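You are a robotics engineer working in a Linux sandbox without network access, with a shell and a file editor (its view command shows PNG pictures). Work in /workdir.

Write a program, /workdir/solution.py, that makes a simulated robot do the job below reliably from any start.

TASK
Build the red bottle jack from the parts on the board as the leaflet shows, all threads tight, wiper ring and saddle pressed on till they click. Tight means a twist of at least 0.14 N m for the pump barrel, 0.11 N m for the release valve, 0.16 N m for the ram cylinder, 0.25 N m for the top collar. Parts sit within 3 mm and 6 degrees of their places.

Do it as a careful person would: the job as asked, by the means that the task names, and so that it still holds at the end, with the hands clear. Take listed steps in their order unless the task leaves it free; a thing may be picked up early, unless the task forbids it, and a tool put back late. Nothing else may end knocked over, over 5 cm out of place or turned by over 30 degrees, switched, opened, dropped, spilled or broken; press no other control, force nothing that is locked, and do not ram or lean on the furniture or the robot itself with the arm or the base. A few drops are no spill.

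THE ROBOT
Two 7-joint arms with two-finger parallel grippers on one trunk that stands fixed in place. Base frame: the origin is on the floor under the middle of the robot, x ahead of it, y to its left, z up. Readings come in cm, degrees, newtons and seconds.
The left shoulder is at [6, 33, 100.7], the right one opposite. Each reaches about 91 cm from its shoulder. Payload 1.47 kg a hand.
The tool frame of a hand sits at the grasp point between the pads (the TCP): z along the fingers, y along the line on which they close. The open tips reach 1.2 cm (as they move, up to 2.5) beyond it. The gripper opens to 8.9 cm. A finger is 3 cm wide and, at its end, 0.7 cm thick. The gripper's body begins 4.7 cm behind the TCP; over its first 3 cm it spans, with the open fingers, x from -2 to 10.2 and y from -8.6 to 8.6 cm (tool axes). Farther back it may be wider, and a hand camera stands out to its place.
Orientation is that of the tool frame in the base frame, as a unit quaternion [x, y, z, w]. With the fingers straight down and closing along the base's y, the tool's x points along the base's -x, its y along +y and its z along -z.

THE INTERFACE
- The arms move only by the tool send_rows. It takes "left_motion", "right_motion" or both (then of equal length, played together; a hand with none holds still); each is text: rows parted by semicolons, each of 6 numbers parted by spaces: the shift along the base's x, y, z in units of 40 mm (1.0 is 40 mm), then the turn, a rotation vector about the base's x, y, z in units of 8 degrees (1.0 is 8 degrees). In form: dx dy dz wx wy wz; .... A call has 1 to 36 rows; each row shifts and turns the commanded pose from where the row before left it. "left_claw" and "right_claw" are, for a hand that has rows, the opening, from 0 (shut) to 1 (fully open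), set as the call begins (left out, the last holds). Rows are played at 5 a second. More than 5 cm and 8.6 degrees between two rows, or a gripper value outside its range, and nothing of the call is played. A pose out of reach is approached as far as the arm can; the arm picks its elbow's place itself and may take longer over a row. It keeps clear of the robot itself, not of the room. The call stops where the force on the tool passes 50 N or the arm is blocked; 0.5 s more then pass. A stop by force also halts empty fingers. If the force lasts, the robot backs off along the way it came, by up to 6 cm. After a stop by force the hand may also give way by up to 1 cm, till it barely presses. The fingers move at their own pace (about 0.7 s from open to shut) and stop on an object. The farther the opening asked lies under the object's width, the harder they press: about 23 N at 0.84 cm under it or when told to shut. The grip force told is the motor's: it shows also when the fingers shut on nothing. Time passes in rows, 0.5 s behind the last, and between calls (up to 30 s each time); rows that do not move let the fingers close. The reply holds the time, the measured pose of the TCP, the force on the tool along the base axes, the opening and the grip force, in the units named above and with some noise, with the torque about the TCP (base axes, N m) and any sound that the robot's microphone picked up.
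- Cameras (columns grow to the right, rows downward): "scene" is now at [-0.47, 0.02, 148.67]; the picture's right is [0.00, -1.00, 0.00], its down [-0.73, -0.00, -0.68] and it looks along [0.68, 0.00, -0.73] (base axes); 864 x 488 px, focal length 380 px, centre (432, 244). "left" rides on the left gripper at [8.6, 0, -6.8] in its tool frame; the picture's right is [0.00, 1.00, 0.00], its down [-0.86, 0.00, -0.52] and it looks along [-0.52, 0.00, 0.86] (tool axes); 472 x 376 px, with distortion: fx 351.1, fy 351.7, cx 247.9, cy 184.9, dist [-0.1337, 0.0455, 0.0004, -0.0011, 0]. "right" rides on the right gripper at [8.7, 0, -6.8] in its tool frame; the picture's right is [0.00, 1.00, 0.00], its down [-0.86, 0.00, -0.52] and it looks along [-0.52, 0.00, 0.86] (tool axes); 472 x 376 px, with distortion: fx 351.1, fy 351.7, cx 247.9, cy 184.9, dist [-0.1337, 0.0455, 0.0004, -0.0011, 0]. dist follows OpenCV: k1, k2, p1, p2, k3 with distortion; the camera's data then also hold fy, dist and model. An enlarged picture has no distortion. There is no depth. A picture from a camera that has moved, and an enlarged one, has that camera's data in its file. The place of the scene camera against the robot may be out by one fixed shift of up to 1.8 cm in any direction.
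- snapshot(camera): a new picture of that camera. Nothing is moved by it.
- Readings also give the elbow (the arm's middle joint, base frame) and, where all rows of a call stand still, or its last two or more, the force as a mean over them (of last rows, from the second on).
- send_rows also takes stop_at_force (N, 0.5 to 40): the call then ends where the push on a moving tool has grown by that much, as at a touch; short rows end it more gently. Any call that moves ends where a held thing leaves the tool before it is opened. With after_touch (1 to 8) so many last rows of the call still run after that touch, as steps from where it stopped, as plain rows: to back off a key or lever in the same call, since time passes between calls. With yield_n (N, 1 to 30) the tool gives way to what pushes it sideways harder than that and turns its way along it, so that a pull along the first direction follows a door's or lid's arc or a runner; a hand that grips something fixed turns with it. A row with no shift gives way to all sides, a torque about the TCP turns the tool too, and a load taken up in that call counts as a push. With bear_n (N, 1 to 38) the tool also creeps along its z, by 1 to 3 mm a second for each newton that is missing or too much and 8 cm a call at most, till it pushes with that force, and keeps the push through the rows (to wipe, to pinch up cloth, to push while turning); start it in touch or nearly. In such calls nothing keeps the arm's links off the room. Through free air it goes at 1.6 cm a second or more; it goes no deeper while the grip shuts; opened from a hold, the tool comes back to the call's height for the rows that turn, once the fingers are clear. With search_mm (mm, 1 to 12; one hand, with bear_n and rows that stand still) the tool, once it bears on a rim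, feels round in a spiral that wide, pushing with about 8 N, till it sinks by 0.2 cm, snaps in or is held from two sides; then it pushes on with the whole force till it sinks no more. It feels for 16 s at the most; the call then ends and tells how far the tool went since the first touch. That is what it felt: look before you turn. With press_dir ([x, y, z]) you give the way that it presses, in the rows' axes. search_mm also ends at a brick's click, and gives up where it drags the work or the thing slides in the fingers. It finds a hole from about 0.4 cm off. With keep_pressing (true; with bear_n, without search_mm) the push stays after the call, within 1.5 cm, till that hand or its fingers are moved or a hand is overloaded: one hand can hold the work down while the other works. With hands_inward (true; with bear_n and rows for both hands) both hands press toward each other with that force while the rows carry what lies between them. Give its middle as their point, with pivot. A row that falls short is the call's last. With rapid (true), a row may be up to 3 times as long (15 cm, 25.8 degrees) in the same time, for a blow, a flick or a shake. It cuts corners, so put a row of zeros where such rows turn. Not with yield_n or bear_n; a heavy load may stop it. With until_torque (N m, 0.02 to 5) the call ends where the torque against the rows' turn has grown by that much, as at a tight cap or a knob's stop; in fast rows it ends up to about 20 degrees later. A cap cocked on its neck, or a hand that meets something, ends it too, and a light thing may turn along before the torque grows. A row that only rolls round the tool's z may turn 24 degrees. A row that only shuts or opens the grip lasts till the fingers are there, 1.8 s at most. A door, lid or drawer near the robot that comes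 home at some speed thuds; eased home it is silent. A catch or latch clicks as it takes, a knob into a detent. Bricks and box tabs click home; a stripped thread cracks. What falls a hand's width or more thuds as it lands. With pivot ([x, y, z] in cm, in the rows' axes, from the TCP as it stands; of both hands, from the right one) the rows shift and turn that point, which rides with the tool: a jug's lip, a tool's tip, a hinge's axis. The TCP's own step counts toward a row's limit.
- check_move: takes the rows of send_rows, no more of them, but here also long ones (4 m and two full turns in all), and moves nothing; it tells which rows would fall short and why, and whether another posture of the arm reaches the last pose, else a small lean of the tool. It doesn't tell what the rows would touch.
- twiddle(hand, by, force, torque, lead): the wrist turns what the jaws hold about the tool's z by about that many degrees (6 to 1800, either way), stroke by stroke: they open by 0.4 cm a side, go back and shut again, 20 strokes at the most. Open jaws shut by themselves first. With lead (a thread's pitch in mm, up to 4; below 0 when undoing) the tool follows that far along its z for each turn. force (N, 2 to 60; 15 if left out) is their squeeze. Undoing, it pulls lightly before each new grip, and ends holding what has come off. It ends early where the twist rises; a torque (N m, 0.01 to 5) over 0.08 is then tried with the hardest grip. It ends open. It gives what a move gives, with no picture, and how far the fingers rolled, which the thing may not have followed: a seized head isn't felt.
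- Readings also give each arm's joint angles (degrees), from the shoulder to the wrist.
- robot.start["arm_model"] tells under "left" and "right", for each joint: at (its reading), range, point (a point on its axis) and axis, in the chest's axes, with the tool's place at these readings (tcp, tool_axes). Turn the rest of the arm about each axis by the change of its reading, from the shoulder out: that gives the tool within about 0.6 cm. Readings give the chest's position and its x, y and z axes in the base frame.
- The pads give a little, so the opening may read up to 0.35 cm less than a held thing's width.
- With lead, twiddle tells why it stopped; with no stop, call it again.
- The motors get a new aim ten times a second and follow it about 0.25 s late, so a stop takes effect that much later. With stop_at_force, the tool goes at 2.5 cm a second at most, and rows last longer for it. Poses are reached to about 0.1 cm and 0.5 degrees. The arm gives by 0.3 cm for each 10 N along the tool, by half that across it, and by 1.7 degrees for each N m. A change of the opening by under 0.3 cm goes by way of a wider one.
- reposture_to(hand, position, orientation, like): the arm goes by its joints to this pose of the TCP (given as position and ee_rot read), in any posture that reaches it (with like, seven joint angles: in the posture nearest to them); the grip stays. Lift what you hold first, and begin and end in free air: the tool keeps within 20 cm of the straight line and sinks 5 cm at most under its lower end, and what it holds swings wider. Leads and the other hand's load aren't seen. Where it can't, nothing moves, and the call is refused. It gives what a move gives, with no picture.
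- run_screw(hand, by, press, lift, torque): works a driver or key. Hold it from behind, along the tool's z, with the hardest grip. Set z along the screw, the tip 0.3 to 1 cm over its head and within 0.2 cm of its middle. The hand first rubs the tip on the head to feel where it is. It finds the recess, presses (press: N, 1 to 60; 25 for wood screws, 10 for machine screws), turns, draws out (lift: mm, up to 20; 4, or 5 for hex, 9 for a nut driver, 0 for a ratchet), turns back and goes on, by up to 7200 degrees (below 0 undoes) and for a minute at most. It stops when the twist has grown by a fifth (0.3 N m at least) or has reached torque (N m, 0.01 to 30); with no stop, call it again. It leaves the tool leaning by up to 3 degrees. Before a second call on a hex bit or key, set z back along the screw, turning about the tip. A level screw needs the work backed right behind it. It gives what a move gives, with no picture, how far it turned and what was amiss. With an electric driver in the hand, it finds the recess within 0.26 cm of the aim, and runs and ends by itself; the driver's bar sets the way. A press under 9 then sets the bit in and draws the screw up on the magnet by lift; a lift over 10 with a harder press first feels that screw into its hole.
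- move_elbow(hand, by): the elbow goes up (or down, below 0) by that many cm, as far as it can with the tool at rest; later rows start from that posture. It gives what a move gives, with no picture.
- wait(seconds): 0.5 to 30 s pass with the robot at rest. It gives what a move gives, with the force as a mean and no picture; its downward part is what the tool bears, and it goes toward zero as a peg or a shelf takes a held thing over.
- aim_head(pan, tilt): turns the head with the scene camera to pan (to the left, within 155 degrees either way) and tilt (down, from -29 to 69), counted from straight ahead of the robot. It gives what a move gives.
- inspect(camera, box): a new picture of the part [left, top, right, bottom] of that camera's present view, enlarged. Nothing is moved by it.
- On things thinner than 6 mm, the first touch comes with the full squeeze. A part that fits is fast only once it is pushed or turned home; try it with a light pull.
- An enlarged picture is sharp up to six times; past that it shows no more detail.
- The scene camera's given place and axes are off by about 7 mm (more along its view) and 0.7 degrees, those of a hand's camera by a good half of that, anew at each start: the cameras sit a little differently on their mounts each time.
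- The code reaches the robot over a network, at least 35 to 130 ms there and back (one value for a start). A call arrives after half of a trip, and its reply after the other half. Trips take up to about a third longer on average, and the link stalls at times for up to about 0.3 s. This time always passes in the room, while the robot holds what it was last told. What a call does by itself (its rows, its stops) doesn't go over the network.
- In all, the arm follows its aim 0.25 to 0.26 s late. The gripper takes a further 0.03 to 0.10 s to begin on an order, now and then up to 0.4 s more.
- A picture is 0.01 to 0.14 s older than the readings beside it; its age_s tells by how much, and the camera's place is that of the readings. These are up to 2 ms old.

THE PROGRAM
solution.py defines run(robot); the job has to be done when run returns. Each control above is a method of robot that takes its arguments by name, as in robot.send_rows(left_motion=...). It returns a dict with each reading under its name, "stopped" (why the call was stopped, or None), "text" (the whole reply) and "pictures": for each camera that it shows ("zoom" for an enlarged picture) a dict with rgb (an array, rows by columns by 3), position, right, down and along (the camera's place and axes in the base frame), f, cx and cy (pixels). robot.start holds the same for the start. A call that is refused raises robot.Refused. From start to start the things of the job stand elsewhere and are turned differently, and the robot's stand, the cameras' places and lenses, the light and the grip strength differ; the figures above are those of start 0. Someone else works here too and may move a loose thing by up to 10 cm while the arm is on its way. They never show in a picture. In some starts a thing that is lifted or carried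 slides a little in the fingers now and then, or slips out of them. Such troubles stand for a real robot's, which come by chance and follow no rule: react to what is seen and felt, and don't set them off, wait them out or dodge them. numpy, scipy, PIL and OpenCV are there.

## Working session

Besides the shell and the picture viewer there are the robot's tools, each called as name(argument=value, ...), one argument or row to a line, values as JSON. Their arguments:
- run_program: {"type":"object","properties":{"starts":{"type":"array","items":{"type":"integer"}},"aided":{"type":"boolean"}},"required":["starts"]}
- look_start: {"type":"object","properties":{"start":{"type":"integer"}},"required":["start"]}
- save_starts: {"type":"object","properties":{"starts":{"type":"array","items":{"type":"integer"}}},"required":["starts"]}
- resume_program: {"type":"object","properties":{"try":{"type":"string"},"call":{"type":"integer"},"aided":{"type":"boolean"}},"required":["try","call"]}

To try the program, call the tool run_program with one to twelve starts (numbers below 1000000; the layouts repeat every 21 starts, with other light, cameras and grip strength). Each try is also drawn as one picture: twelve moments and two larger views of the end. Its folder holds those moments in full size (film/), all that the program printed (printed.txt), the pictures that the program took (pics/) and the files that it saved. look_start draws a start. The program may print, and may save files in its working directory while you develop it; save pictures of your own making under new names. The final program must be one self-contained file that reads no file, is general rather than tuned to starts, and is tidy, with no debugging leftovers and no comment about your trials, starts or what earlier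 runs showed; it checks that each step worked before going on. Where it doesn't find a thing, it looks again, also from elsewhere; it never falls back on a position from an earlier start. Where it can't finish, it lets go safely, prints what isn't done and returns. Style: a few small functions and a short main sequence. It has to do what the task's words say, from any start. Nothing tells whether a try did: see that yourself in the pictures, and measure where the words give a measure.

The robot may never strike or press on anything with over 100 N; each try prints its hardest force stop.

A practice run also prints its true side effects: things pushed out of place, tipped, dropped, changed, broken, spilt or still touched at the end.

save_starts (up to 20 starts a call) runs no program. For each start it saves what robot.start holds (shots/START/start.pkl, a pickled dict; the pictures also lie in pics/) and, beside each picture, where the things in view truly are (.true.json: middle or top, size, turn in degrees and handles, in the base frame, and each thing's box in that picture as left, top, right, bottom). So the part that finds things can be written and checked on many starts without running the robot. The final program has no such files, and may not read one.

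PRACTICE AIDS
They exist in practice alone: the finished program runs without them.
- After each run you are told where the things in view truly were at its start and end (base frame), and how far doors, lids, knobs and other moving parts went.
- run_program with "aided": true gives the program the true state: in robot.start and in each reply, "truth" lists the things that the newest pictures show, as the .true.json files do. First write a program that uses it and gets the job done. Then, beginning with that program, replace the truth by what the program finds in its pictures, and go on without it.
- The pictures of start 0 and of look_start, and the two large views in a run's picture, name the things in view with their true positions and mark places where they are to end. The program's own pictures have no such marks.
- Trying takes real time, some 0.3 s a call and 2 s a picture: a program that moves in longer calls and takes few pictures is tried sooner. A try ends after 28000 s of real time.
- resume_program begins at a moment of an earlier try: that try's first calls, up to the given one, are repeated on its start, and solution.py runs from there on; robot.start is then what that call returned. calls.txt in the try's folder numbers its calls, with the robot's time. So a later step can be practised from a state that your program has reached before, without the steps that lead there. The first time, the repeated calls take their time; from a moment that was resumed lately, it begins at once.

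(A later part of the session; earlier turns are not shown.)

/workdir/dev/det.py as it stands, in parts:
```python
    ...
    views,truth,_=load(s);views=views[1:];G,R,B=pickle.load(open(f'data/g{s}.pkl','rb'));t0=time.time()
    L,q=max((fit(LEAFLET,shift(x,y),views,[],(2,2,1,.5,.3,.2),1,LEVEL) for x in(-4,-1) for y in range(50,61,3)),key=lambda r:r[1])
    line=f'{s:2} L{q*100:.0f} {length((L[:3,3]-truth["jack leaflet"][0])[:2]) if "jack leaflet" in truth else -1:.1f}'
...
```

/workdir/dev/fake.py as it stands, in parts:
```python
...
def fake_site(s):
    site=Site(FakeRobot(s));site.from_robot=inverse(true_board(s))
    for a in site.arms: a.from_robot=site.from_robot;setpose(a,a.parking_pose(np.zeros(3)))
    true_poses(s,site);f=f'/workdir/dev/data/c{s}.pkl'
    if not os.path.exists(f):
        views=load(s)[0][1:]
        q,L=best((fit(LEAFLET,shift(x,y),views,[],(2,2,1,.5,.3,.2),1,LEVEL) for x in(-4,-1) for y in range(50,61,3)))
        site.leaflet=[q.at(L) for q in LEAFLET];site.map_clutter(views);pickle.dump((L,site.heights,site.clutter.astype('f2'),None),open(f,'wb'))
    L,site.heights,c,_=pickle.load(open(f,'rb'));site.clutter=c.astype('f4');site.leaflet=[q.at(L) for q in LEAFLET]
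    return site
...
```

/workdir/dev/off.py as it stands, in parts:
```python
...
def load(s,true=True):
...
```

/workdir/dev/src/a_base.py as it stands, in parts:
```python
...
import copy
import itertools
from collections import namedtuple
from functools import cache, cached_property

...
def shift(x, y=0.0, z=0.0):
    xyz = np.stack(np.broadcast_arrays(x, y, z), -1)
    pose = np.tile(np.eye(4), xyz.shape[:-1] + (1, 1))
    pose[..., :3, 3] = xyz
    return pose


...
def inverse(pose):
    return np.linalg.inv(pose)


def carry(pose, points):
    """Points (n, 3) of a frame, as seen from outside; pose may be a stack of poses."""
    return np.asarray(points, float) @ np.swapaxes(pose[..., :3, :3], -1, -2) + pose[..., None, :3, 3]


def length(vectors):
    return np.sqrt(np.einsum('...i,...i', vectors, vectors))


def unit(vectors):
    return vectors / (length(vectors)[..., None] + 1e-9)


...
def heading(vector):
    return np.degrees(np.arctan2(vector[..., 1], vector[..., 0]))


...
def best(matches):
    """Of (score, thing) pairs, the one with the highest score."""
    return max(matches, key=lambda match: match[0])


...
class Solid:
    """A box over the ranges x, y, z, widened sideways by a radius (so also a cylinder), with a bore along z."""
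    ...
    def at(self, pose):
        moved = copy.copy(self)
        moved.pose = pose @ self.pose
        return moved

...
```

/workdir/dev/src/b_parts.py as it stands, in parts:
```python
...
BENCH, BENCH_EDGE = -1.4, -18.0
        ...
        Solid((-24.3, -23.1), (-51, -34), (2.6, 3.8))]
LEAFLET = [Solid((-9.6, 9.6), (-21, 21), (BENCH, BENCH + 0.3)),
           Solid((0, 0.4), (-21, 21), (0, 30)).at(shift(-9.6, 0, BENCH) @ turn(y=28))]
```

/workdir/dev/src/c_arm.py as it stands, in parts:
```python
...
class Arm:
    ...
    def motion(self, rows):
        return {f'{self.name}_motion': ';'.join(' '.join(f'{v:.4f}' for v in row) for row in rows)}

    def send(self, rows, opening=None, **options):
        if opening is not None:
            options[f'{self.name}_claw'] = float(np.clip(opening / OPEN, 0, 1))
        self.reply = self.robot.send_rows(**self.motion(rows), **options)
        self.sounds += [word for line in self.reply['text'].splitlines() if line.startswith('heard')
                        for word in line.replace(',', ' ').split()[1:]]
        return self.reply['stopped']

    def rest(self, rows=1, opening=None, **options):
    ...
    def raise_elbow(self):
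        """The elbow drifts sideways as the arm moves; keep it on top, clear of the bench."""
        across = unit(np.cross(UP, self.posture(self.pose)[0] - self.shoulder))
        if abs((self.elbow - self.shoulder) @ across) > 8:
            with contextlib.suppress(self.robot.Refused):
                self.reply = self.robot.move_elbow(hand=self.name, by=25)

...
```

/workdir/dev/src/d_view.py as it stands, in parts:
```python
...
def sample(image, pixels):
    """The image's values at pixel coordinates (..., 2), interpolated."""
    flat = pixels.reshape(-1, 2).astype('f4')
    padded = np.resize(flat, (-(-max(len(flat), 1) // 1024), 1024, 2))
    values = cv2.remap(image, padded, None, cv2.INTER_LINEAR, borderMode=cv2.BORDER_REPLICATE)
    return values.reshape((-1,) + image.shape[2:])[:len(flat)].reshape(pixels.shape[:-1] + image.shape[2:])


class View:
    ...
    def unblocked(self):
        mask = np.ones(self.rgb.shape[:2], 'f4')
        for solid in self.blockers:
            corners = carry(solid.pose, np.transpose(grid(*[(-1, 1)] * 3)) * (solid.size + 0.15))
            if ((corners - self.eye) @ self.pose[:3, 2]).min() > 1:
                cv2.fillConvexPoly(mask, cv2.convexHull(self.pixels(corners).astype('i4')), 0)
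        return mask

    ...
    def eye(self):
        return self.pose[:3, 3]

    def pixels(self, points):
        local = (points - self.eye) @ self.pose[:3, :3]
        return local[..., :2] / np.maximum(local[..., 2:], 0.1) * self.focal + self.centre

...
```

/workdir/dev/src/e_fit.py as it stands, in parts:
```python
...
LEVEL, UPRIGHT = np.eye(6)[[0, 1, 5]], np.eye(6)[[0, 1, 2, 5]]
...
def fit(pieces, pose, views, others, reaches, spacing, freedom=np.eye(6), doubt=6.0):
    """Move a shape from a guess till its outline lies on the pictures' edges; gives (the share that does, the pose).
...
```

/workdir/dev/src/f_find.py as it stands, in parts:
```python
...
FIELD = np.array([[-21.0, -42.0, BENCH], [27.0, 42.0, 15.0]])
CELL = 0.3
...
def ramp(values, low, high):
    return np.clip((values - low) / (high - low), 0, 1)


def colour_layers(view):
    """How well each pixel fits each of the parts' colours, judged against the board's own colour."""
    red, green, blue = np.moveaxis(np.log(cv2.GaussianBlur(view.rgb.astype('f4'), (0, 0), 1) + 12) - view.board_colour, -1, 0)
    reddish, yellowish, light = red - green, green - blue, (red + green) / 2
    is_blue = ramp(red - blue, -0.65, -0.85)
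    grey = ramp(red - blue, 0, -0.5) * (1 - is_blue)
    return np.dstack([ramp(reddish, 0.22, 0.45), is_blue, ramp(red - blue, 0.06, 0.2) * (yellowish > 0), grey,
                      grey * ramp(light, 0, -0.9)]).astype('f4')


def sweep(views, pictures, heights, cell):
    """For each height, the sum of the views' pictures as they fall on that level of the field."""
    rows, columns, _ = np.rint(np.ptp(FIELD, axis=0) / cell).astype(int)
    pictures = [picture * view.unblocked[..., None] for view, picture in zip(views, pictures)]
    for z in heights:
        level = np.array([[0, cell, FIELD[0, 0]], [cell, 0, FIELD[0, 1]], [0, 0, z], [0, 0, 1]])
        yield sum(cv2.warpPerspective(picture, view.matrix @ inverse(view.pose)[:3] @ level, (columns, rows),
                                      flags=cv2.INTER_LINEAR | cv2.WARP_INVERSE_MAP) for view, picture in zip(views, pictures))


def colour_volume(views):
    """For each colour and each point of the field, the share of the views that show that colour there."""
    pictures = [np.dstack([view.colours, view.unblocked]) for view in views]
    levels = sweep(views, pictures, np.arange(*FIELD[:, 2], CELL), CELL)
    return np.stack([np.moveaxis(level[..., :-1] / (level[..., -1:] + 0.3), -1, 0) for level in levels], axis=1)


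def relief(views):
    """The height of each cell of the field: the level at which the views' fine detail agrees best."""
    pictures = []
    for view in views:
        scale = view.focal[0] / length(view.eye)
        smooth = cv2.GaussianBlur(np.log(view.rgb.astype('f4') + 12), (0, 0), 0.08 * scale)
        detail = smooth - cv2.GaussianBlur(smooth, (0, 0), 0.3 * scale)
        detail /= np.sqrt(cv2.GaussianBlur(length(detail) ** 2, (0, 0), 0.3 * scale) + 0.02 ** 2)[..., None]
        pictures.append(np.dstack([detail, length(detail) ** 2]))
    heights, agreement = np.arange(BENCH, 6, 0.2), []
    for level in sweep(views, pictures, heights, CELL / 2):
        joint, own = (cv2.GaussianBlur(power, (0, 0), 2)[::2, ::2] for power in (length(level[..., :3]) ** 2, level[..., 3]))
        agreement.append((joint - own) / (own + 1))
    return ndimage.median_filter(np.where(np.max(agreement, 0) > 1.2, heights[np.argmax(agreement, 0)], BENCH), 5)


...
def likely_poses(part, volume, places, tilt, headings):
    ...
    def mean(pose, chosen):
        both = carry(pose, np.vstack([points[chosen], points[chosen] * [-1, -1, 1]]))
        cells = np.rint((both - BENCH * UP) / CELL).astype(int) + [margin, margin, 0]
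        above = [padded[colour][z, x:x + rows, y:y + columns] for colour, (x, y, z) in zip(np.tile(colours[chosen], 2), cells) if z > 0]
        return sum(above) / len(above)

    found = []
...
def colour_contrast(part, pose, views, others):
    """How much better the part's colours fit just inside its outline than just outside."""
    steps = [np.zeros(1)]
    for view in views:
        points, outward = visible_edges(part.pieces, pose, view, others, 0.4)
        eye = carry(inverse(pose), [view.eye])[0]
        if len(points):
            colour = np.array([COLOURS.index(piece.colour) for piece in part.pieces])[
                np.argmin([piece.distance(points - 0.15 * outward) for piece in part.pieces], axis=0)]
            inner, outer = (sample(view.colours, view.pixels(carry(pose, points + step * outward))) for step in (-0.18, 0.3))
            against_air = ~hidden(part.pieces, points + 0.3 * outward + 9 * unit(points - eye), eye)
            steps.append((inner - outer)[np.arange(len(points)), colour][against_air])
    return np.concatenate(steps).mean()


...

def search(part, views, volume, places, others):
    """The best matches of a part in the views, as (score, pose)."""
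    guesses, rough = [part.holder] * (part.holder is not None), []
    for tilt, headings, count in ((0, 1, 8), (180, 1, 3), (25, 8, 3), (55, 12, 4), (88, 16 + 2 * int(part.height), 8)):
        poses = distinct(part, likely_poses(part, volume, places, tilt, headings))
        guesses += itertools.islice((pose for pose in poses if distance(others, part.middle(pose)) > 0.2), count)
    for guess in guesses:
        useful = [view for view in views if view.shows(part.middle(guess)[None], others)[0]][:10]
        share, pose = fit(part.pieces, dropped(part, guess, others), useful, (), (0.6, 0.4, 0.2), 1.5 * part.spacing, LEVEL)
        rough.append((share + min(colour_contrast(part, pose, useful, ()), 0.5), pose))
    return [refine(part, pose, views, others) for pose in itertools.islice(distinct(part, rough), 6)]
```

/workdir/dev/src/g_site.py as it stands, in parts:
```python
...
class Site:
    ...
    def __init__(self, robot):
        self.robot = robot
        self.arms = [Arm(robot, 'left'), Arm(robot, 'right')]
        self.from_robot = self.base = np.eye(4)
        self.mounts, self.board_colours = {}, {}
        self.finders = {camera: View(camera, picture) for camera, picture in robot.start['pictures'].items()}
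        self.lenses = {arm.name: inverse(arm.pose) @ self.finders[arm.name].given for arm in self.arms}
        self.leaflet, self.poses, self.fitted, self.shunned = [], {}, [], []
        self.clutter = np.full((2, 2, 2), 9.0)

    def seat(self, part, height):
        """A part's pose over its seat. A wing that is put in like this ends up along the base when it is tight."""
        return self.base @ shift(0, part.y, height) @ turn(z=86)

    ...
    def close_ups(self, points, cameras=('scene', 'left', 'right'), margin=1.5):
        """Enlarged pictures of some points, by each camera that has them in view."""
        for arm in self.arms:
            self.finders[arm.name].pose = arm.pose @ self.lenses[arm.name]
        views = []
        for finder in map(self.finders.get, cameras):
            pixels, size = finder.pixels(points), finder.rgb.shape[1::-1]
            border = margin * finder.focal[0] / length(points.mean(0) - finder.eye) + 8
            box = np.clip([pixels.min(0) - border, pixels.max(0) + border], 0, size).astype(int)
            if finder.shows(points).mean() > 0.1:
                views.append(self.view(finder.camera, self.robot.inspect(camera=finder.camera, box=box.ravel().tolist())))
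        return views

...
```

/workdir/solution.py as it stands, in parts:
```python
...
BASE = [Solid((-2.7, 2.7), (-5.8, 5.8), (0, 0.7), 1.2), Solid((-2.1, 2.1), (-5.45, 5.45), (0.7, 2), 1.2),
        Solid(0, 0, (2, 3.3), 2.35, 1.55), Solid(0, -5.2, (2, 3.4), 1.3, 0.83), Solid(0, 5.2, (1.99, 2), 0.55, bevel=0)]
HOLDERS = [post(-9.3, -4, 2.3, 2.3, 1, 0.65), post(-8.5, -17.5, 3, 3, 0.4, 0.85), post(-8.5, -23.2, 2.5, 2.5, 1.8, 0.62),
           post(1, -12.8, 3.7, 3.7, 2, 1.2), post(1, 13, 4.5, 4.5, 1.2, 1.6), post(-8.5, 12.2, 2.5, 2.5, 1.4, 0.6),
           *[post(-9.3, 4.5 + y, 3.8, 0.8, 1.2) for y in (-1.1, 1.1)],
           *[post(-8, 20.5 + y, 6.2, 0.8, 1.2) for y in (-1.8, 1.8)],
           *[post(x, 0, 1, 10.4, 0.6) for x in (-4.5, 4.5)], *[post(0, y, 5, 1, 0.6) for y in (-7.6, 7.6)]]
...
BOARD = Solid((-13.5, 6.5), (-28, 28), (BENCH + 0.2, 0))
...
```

View /workdir/start0/pics/000_scene.png

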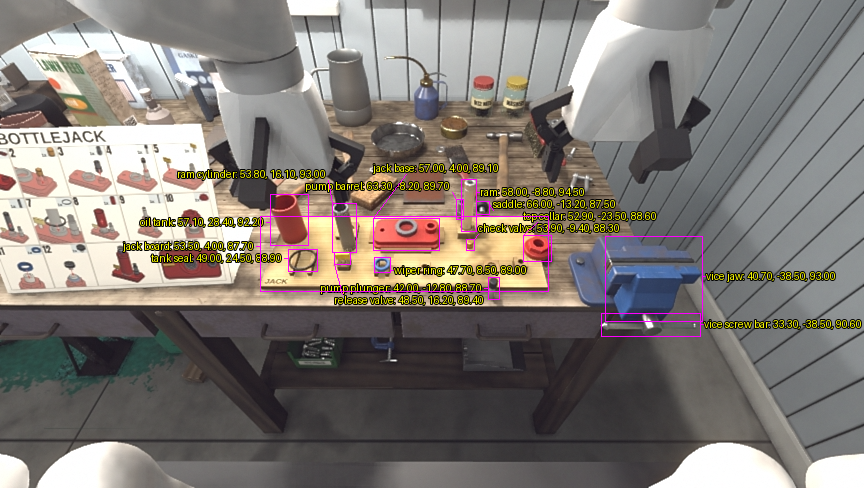

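```bash
sleep 100; cat /tmp/p1.txt | tail -5; cd /workdir; cat runs/014_start11/trace.txt | cut -c1-170 | head -90
```

```text
 6 |chk r-10:2.8 |bar r0:3.8 |plu r-10:2.3 |rel l0:3.5 |cyl l-20:3.7 |sea l-50:4.7 |tan l-20:2.2 |ram r-30:2.5 |col r-30:5.2 |wip l-20:5.0 |sad l-20:2.9 13
 7 |chk r-10:2.8 |bar l-10:3.6 |plu r-90:5.0 |rel l0:3.0 |cyl l-10:2.5 |sea l-50:4.7 |tan l-10:2.1 |ram l-10:2.2 |col l-30:5.1 |wip l0:4.5 |sad r-20:2.9 15
 8 |chk r0:2.7 |bar r-135:4.7 r40:6.6 |plu r0:2.2 |rel l0:3.0 |cyl l-20:3.4 |sea r-50:4.7 |tan l-20:2.2 |ram r-10:2.2 |col r0:3.9 |wip r0:4.7 |sad r-10:2.9 26
 9 |chk l-10:5.5 |bar l-30:4.3 |plu r-10:2.3 |rel l0:3.0 |cyl l-20:3.3 |sea l-50:4.7 |tan l-20:2.2 |ram l-30:2.5 |col l-40:5.8 |wip l-20:5.0 |sad l-20:2.9 10
10 |chk r0:2.7 |bar r0:3.3 |plu l-75:4.2 |rel l-10:10.6(1.2 8.7) |cyl l0:2.4 |sea l-50:4.7 |tan l-10:2.1 |ram l-20:2.3 |col r-30:5.5 |wip l-10:4.9 |sad r-30:3.8 12
STATE 5 call 10 t 561.1
 #1 locate slr 1.21 1.27 tilt 0.0 ERR [0.02 0.03 0.07] 0
tank seal right pitch -50.0 4.67 True t 561.1
 #2 take slr 0.66 [ 0.03 -0.01 0. ] tilt 0.0 ERR [0.05 0.02 0.07] 0
 shut 5.54 [ 0.9 -0.5 0.3]
 shares 0.51 0.52
 #3 held slr 0.51 [-0.05 0. -0.05] 0.0 tilt 0.35 ERR [-0.08 0.1 -0.02] 0
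 entered False [-0.02 -0. 12.72] [1. 0.4 0.3]
 entered True [0.04 0.03 3.08] [ 0.5 -1.2 0. ]
 lowered False [0.02 0.03 2.57] [-0.8 1.4 0.4] TRUE [0.1 0. 2.5] 4 114.0
 end TRUE [0. 0. 2.] 0 114.0
 #4 locate slr -0.14 1.34 tilt 0.0 ERR [-0.05 0.01 -0.66] 0
STATE 6 call 46 t 609.2
 #5 locate slr 1.27 0.05 tilt 0.0 ERR [ 0.04 -0.03 0.05] 0
oil tank left pitch 10.0 2.07 True t 609.2
 #6 take slr 0.76 [-0.04 0.02 0. ] tilt 0.0 ERR [-0. -0.01 0.05] 0
 shut 5.34 [-0.8 0.2 -0.6]
 shares 0.81 0.81
 #7 held slr 0.81 [ 0.01 -0. 0.03] 0.0 tilt 0.2 ERR [-0.04 0.04 -0. ] 0
 entered False [-0.02 0.05 12.59] [-0.2 0.1 -3.4]
 entered False [0.04 0.15 2.81] [-0.5 -1.1 -3.8]
 lowered False [0.02 0.04 2.63] [ 0.2 0.3 -4. ] TRUE [0. 0. 2.6] 0 -168.0
 end TRUE [ 0. -0.1 2.6] 0 -168.0
 #8 locate slr 1.27 2.62 tilt 0.12 ERR [0.04 0.07 0.02] 0
STATE 7 call 93 t 663.4
 #9 locate slr 0.37 -0.09 tilt 0.0 ERR [ 0.04 0.04 -0.09] 0
ram right pitch -10.0 2.13 True t 663.4
 #10 take slr 0.64 [0.05 0.06 0. ] tilt 0.0 ERR [0.05 0.06 0. ] 0
 shut 2.21 [-0.1 -0.9 -0.3]
 shares 0.57 0.57
 #11 held slr 0.57 [-0.03 -0. -0.01] -0.0 tilt 0.07 ERR [-0.04 0.11 -0.04] 0
 entered False [ 0.03 0.05 12.62] [-0.4 0.6 -2.7]
 lowered False [0.05 0.07 2.89] [ 0.8 -1.9 -4.3] TRUE [0. 0. 2.9] 0 -61.0
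 end TRUE [0.1 0. 2. ] 0 -63.0
 #12 locate slr 0.53 1.97 tilt 0.0 ERR [-0.05 0.11 -0.03] 0
STATE 8 call 135 t 712.2
 #13 locate slr 1.2 -0.1 tilt 0.0 ERR [ 0.05 0.04 -0.05] 0
top collar right pitch -10.0 3.24 True t 712.2
y", line 1020, in travel arm.follow(poses, opening) ~~~~~~~~~~^^^^^^^^^^^^^^^^ File "solution.py", line 426, in follow raise Trouble(f'the {self.name} arm did not get the
```

```bash
cd /workdir/dev && cat > t.py <<'EOF'
from off import *
for s in map(int,sys.argv[1:]):
    views,truth,T=load(s,true=False);views=views[1:];t0=time.time()
    ray=unit(views[0].eye)
    R=[fit(BASE+[BOARD],shift(*ray*d),views,[],(1.5,1,.7,.5,.3,.2),1.0,UPRIGHT) for d in np.arange(-6,6.1,2)]
    q,P=best(R);t1=time.time()
    q2,P2=fit(BASE+HOLDERS+[BOARD],P,views,[],(.3,.2,.2,.1,.1,.1),.5,UPRIGHT)
    q3,P3=fit(BASE,P2,views,[h.at(P2) for h in HOLDERS],(.3,.2,.1,.1),.4,UPRIGHT)
    e=lambda P:np.r_[(inverse(T)@P)[:3,3],heading((inverse(T)@P)[:3,0])]
    print(s,e(np.eye(4)),' '.join('%2.0f'%(100*r[0]) for r in R),'%.2f'%q2,e(P2),'%.2f'%q3,e(P3),round(t1-t0,1),round(time.time()-t1,1),flush=True)
EOF
export OMP_NUM_THREADS=1; (python t.py 0 1 2 3 4 5 6 7 8 9 10 > /tmp/p1.txt 2>&1 &) ; python t.py 11 12 13 14 15 16 17 18 19 20 > /tmp/p2.txt 2>&1; sleep 8; cat /tmp/p1.txt /tmp/p2.txt; python - <<'EOF'
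import pickle
s=pickle.load(open('/workdir/shots/18/start.pkl','rb'));print([k for k in s]);print(s['head pan, tilt'],s['left_position'],s['right_position'])
EOF
```

```text
0 [-0.78  1.47  2.13  0.28] 22 64 64 64 26 25 24 0.44 [-0.03 -0.04 -0.03  0.05] 0.42 [-0.02 -0.05 -0.03 -0.12] 1.5 0.9
1 [-1.54  0.54  1.5  -0.27] 24 67 67 67 26 26 24 0.47 [ 0.08 -0.06  0.01  0.09] 0.43 [ 0.07 -0.05  0.04 -0.01] 1.6 0.9
2 [-1.34 -0.32  2.62 -0.03] 24 65 65 65 24 24 23 0.45 [-0.04  0.01 -0.04 -0.09] 0.44 [-0.04  0.01 -0.04 -0.09] 2.0 1.2
3 [-1.14 -0.06  1.62  0.5 ] 24 67 67 67 27 26 24 0.47 [-0.01  0.03 -0.04 -0.05] 0.44 [-0.01  0.03 -0.05 -0.16] 2.0 1.2
4 [-0.16  0.28  2.23  0.22] 21 24 64 64 64 24 23 0.44 [-0.08 -0.02 -0.04 -0.05] 0.42 [-0.08 -0.02 -0.05 -0.15] 2.0 1.2
5 [-0.42  0.33  1.34  0.17] 25 26 65 65 60 28 25 0.44 [ 0.01 -0.11 -0.05  0.08] 0.42 [ 0.   -0.11 -0.03 -0.01] 2.0 1.2
6 [-1.63 -0.41  0.81  1.99] 24 66 66 66 26 28 25 0.47 [-0.02 -0.04 -0.04 -0.01] 0.42 [-0.02 -0.03 -0.04 -0.06] 1.9 1.2
7 [-1.24 -0.25  2.5  -0.25] 26 67 67 67 27 26 24 0.47 [ 0.06  0.   -0.02 -0.06] 0.43 [ 0.05  0.01  0.   -0.04] 1.9 1.1
8 [-1.01 -1.67  1.56 -1.  ] 23 67 67 67 25 26 24 0.46 [-0.   -0.03 -0.01 -0.03] 0.45 [-0.   -0.03 -0.01 -0.06] 1.9 1.1
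9 [-1.03 -0.71  1.13 -0.18] 24 66 66 66 27 27 23 0.45 [-0.08 -0.02 -0.06 -0.04] 0.44 [-0.08 -0.03 -0.05 -0.03] 1.5 0.8
10 [-2.1  -0.57  0.33  0.79] 26 63 63 27 24 22 20 0.44 [-0.05  0.05 -0.   -0.09] 0.43 [-0.05  0.06 -0.01 -0.01] 1.5 1.2
11 [-0.9   1.25  1.38 -0.05] 23 66 66 66 28 26 26 0.46 [-0.01  0.04 -0.01  0.01] 0.44 [-0.03  0.05  0.02  0.01] 2.4 1.4
12 [-1.01 -0.98  1.23  0.05] 24 67 67 67 27 27 24 0.46 [ 0.01  0.01 -0.02 -0.08] 0.44 [ 0.01  0.01 -0.01 -0.12] 2.4 1.4
13 [-0.31 -0.13  2.66 -0.4 ] 22 24 65 65 58 23 23 0.42 [-0.01 -0.07 -0.05 -0.02] 0.43 [-0.   -0.08 -0.04 -0.12] 2.5 1.5
14 [-1.35  0.5   1.1   0.06] 24 65 65 65 27 26 24 0.45 [-0.08  0.08 -0.03 -0.07] 0.44 [-0.07  0.08 -0.04 -0.05] 2.6 1.4
15 [-1.77 -0.67  2.67 -0.17] 23 64 64 64 25 25 22 0.44 [-0.04  0.1  -0.04 -0.02] 0.43 [-0.03  0.1  -0.02 -0.05] 2.4 1.4
16 [-2.06  0.15  1.8   0.81] 66 66 66 30 28 27 24 0.46 [ 0.03 -0.07 -0.06  0.09] 0.44 [ 0.02 -0.05 -0.06  0.05] 2.5 1.5
17 [-1.13  0.48  1.44  0.43] 25 67 67 67 27 23 22 0.47 [-0.03 -0.04 -0.06 -0.05] 0.43 [-0.03 -0.04 -0.06 -0.12] 2.4 1.4
18 [-0.44 -2.16  2.55 -0.55] 22 21 65 65 23 21 22 0.43 [ 0.02 -0.   -0.02  0.04] 0.43 [ 0.03  0.   -0.01 -0.14] 2.0 0.8
19 [-0.81 -0.59  1.08 -0.31] 24 66 66 66 27 27 24 0.45 [-0.   -0.04  0.01  0.04] 0.44 [-0.01 -0.03  0.03 -0.11] 1.3 0.8
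20 [-0.26  0.37  1.68  0.06] 25 24 64 64 64 25 24 0.44 [ 0.   -0.01 -0.04 -0.04] 0.43 [ 0.01 -0.01 -0.05 -0.03] 1.4 0.7
['stopped', 'text', 'time', 'left_position', 'left_ee_rot', 'left_wrist_force', 'left_torque', 'left_gripper_width', 'left_finger_force', 'left_joint angles', 'left_elbow', 'right_position', 'right_ee_rot', 'right_wrist_force', 'right_torque', 'right_gripper_width', 'right_finger_force', 'right_joint angles', 'right_elbow', 'chest position', 'chest axes', 'head pan, tilt', 'pictures', 'arm_model']
[39.3, 42.6] [25.13, 38.87, 122.58] [31.55, 5.66, 118.64]
```

```bash
cd /workdir/dev && cp -r src src_v1 && python - <<'EOF'
import re
def sub(f,a,b,n=1):
    s=open(f).read(); assert s.count(a)>=1,(f,a); open(f,'w').write(s.replace(a,b))
# arm: sounds from every reply
sub('src/c_arm.py','''        self.reply = self.robot.send_rows(**self.motion(rows), **options)
        self.sounds += [word for line in self.reply['text'].splitlines() if line.startswith('heard')
                        for word in line.replace(',', ' ').split()[1:]]
        return self.reply['stopped']
''','''        self.listen(self.robot.send_rows(**self.motion(rows), **options))
        return self.reply['stopped']

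    def listen(self, reply):
        self.reply = reply
        self.sounds += re.findall(r'\\w+', ' '.join(re.findall(r'heard:(.*)', reply['text'])))
''')
sub('src/c_arm.py',"self.reply = self.robot.move_elbow(hand=self.name, by=25)","self.listen(self.robot.move_elbow(hand=self.name, by=25))")
sub('src/a_base.py',"import itertools\n","import itertools\nimport re\n")
sub('src/g_site.py','''    def seat(self''','''    def reframe(self, origin, views=()):
        """Count all poses from a new origin."""
        change = inverse(origin)
        for member in (self, *self.arms):
            member.from_robot = change @ member.from_robot
        for view in views:
            view.pose, view.blockers = change @ view.pose, [solid.at(change) for solid in view.blockers]

    def seat(self''')
sub('src/g_site.py','''        for arm in self.arms:
            self.finders[arm.name].pose = arm.pose @ self.lenses[arm.name]
''','''        self.finders['scene'].pose = self.from_robot @ self.finders['scene'].given
        for arm in self.arms:
            self.finders[arm.name].pose = arm.pose @ self.lenses[arm.name]
''')
sub('src/g_site.py',"        self.leaflet, self.poses, self.fitted, self.shunned = [], {}, [], []\n","        self.leaflet = [ROOM_FOR_LEAFLET]\n        self.poses, self.turned, self.fitted, self.shunned = {}, {}, [], []\n")
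sub('src/b_parts.py',"LEAFLET = [Solid","ROOM_FOR_LEAFLET = Solid((-12, 8), (30, 85), (BENCH, 24))\nLEAFLET = [Solid")
# leaner memory
sub('src/f_find.py','''    return np.dstack([ramp(reddish, 0.22, 0.45), is_blue, ramp(red - blue, 0.06, 0.2) * (yellowish > 0), grey,
                      grey * ramp(light, 0, -0.9)]).astype('f4')
''','''    layers = [ramp(reddish, 0.22, 0.45), is_blue, ramp(red - blue, 0.06, 0.2) * (yellowish > 0), grey, grey * ramp(light, 0, -0.9)]
    return (255 * np.dstack(layers)).astype('u1')
''')
sub('src/f_find.py','''        yield sum(cv2.warpPerspective(picture, view.matrix @ inverse(view.pose)[:3] @ level, (columns, rows),
                                      flags=cv2.INTER_LINEAR | cv2.WARP_INVERSE_MAP) for view, picture in zip(views, pictures))
''','''        yield sum(cv2.warpPerspective(picture, view.matrix @ inverse(view.pose)[:3] @ level, (columns, rows),
                                      flags=cv2.INTER_LINEAR | cv2.WARP_INVERSE_MAP).astype('f4', copy=False)
                  for view, picture in zip(views, pictures))
''')
sub('src/f_find.py','''    pictures = [np.dstack([view.colours, view.unblocked]) for view in views]
    levels = sweep(views, pictures, np.arange(*FIELD[:, 2], CELL), CELL)
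    return np.stack([np.moveaxis(level[..., :-1] / (level[..., -1:] + 0.3), -1, 0) for level in levels], axis=1)
''','''    pictures = (np.dstack([view.colours, view.unblocked]) for view in views)
    levels = sweep(views, pictures, np.arange(*FIELD[:, 2], CELL), CELL)
    return np.stack([np.moveaxis(level[..., :-1] / (level[..., -1:] + 0.3), -1, 0).astype('u1') for level in levels], axis=1)
''')
sub('src/f_find.py','''def relief(views):
    """The height of each cell of the field: the level at which the views' fine detail agrees best."""
    pictures = []
    for view in views:
        scale = view.focal[0] / length(view.eye)
        smooth = cv2.GaussianBlur(np.log(view.rgb.astype('f4') + 12), (0, 0), 0.08 * scale)
        detail = smooth - cv2.GaussianBlur(smooth, (0, 0), 0.3 * scale)
        detail /= np.sqrt(cv2.GaussianBlur(length(detail) ** 2, (0, 0), 0.3 * scale) + 0.02 ** 2)[..., None]
        pictures.append(np.dstack([detail, length(detail) ** 2]))
    heights, agreement = np.arange(BENCH, 6, 0.2), []
    for level in sweep(views, pictures, heights, CELL / 2):
''','''def fine_detail(view):
    """A picture's pattern at the scale of a few mm, evened out in strength, and its power."""
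    scale = view.focal[0] / length(view.eye)
    smooth = cv2.GaussianBlur(np.log(view.rgb.astype('f4') + 12), (0, 0), 0.08 * scale)
    detail = smooth - cv2.GaussianBlur(smooth, (0, 0), 0.3 * scale)
    detail /= np.sqrt(cv2.GaussianBlur(length(detail) ** 2, (0, 0), 0.3 * scale) + 0.02 ** 2)[..., None]
    return np.dstack([detail, length(detail) ** 2])


def relief(views):
    """The height of each cell of the field: the level at which the views' fine detail agrees best."""
    heights, agreement = np.arange(BENCH, 6, 0.2), []
    for level in sweep(views, map(fine_detail, views), heights, CELL / 2):
''')
sub('src/f_find.py',"        return sum(above) / len(above)\n","        return sum(above, np.zeros((rows, columns), 'u2')) / (255 * len(above))\n")
sub('src/f_find.py',"inner, outer = (sample(view.colours, view.pixels(carry(pose, points + step * outward))) for","inner, outer = (sample(view.colours, view.pixels(carry(pose, points + step * outward))) / 255 for")
sub('src/d_view.py',"mask = np.ones(self.rgb.shape[:2], 'f4')","mask = np.ones(self.rgb.shape[:2], 'u1')")
sub('src/f_find.py','''def search(part, views, volume, places, others):
    """The best matches of a part in the views, as (score, pose)."""
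    guesses, rough = [part.holder] * (part.holder is not None), []
''','''def search(part, views, volume, places, others):
    """The best matches of a resting part in the views, as (score, pose)."""
    guesses, rough = [part.holder] * (part.holder is not None), []
''')
sub('det.py',"L,q=max((fit(LEAFLET,shift(x,y),views,[],(2,2,1,.5,.3,.2),1,LEVEL) for x in(-4,-1) for y in range(50,61,3)),key=lambda r:r[1])","q,L=best((fit(LEAFLET,shift(x,y),views,[],(2,2,1,.5,.3,.2),1,LEVEL) for x in(-4,-1) for y in range(50,61,3)))")
EOF
head -20 rank.py; export OMP_NUM_THREADS=1; (/usr/bin/time -f %MkB python det.py 0 1 2 3 4 5 6 7 8 9 10 > /tmp/p1.txt 2>&1 &) ; python det.py 11 12 13 14 15 16 17 18 19 20 > /tmp/p2.txt 2>&1; sleep 30; cat /tmp/p1.txt /tmp/p2.txt
```

```text
import off
from off import *
SYM=('check valve','ram cylinder','tank seal','oil tank','wiper ring')
def same(p,A,B,d=.6,a=25):
    e=angle_between(A[:3,2],B[:3,2]);m=[[0,0,p.height/2]]
    return length(carry(A,m)-carry(B,m))[0]<d and (e<a or p.name in SYM and e>180-a)
if __name__=='__main__':
  for s in map(int,sys.argv[1:]):
    views,truth,_=load(s);views=views[1:];G,R,B=pickle.load(open(f'data/g{s}.pkl','rb'));t0=time.time()
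    V=colour_volume(views,.3);line=f'{s}'
    P=np.dstack([*(np.indices(V.shape[2:])*.3+FIELD[0,:2,None,None]),np.full(V.shape[2:],-1.1)])
    Lf=shift(*truth['jack leaflet'][0][:2]) if 'jack leaflet' in truth else shift(-3,54)
    ok=(P[...,0]>-17.5)&(P[...,0]<19)&(abs(P[...,1])<38)&(distance(VICE+[q.at(Lf) for q in LEAFLET],P)>.5)&(distance(BASE,P+1.5*UP)>.3);db=distance([BOARD],P*[1,1,0]-.6*UP)
    near=(abs(P[...,0]+3.5)<12.5)&(abs(P[...,1])<30.5)&~((abs(P[...,0]+3.5)<9.5)&(abs(P[...,1])<27.5))
    floors=[(BENCH,ok&(db>0)),(-.7,ok&near),(0,ok&(db<.3)),(1.2,distance(HOLDERS[:10],P*[1,1,0]+1.1*UP)<1.8)]
    for p in PARTS:
        t=truth[p.name][1];tilt,n=min(((0,1),(180,1),(25,8),(55,12),(88,16+4*int(p.height/2))),key=lambda a:abs(a[0]-t));line+=f' {p.name[:1]+p.name[-4:]}'
        for off.K1 in (1,.9):
            F=likely_poses(p,V,.3,floors,tilt,n);K=[]
            for m,Q in F:
bash: line 192: /usr/bin/time: No such file or directory
11 L61 0.0|tank 121  60|llar 103  69|ram  90  51|ring 111  68|alve 107  62|seal  88   3|nder 111  32|alve 108  82|ddle  81  41|nger  92  39|rrel  69  55 28
12 L60 0.1|tank 119  63|llar 103  67|ram  96  74|ring 109  70|alve 108  62|seal  84  18|nder  98  31|alve 106  73|ddle  87  45|nger  93  62|rrel  78  54 34
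13 L61 0.1|tank 124  81|llar 100  63|ram  88  44|ring 104  51|alve 101  58|seal  78  -9|nder  74  29|alve  77  44|ddle  77  40|nger  74  57|rrel  91  70 38
14 L68 0.1|tank 123  64|llar 103  71|ram  92  74|ring 104  - |alve 108  58|seal  87   2|nder  86  38|alve 105  89|ddle 105  75|nger 102  54|rrel  62  47 33
15 L58 0.1|tank 118  15|llar  95  48|ram  91  69|ring 107  67|alve 104  60|seal  85  10|nder 109  43|alve 109  56|ddle  94  57|nger  90  47|rrel  99  69 22
16 L65 0.1|tank 121  54|llar  98  66|ram  91  68|ring 107  71|alve 106  64|seal  86  -3|nder  95  29|alve 104  74|ddle 101  51|nger  94  62|rrel  76  55 22
17 L66 0.0|tank 129  30|llar  95  64|ram  93  71|ring 110  71|alve 109  64|seal  88  32|nder  98  44|alve  90  80|ddle 104  57|nger  91  18|rrel  71  55 26
18 L62 0.2|tank 125  85|llar  95  75|ram  87  71|ring 107  68|alve 109  72|seal  81  23|nder  78  32|alve 105  80|ddle  81  47|nger  93  45|rrel  92  47 34
19 L61 0.1|tank 126  58|llar 103  64|ram  92  44|ring 108  72|alve 107  61|seal  84  27|nder  77  32|alve 106  88|ddle 101  72|nger 101  50|rrel  91  70 28
20 L60 0.2|tank 121  59|llar 101  72|ram  98  75|ring 110  68|alve  99  57|seal  89  19|nder  96  39|alve 102  79|ddle  79  44|nger  91  47|rrel  93  64 29
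```

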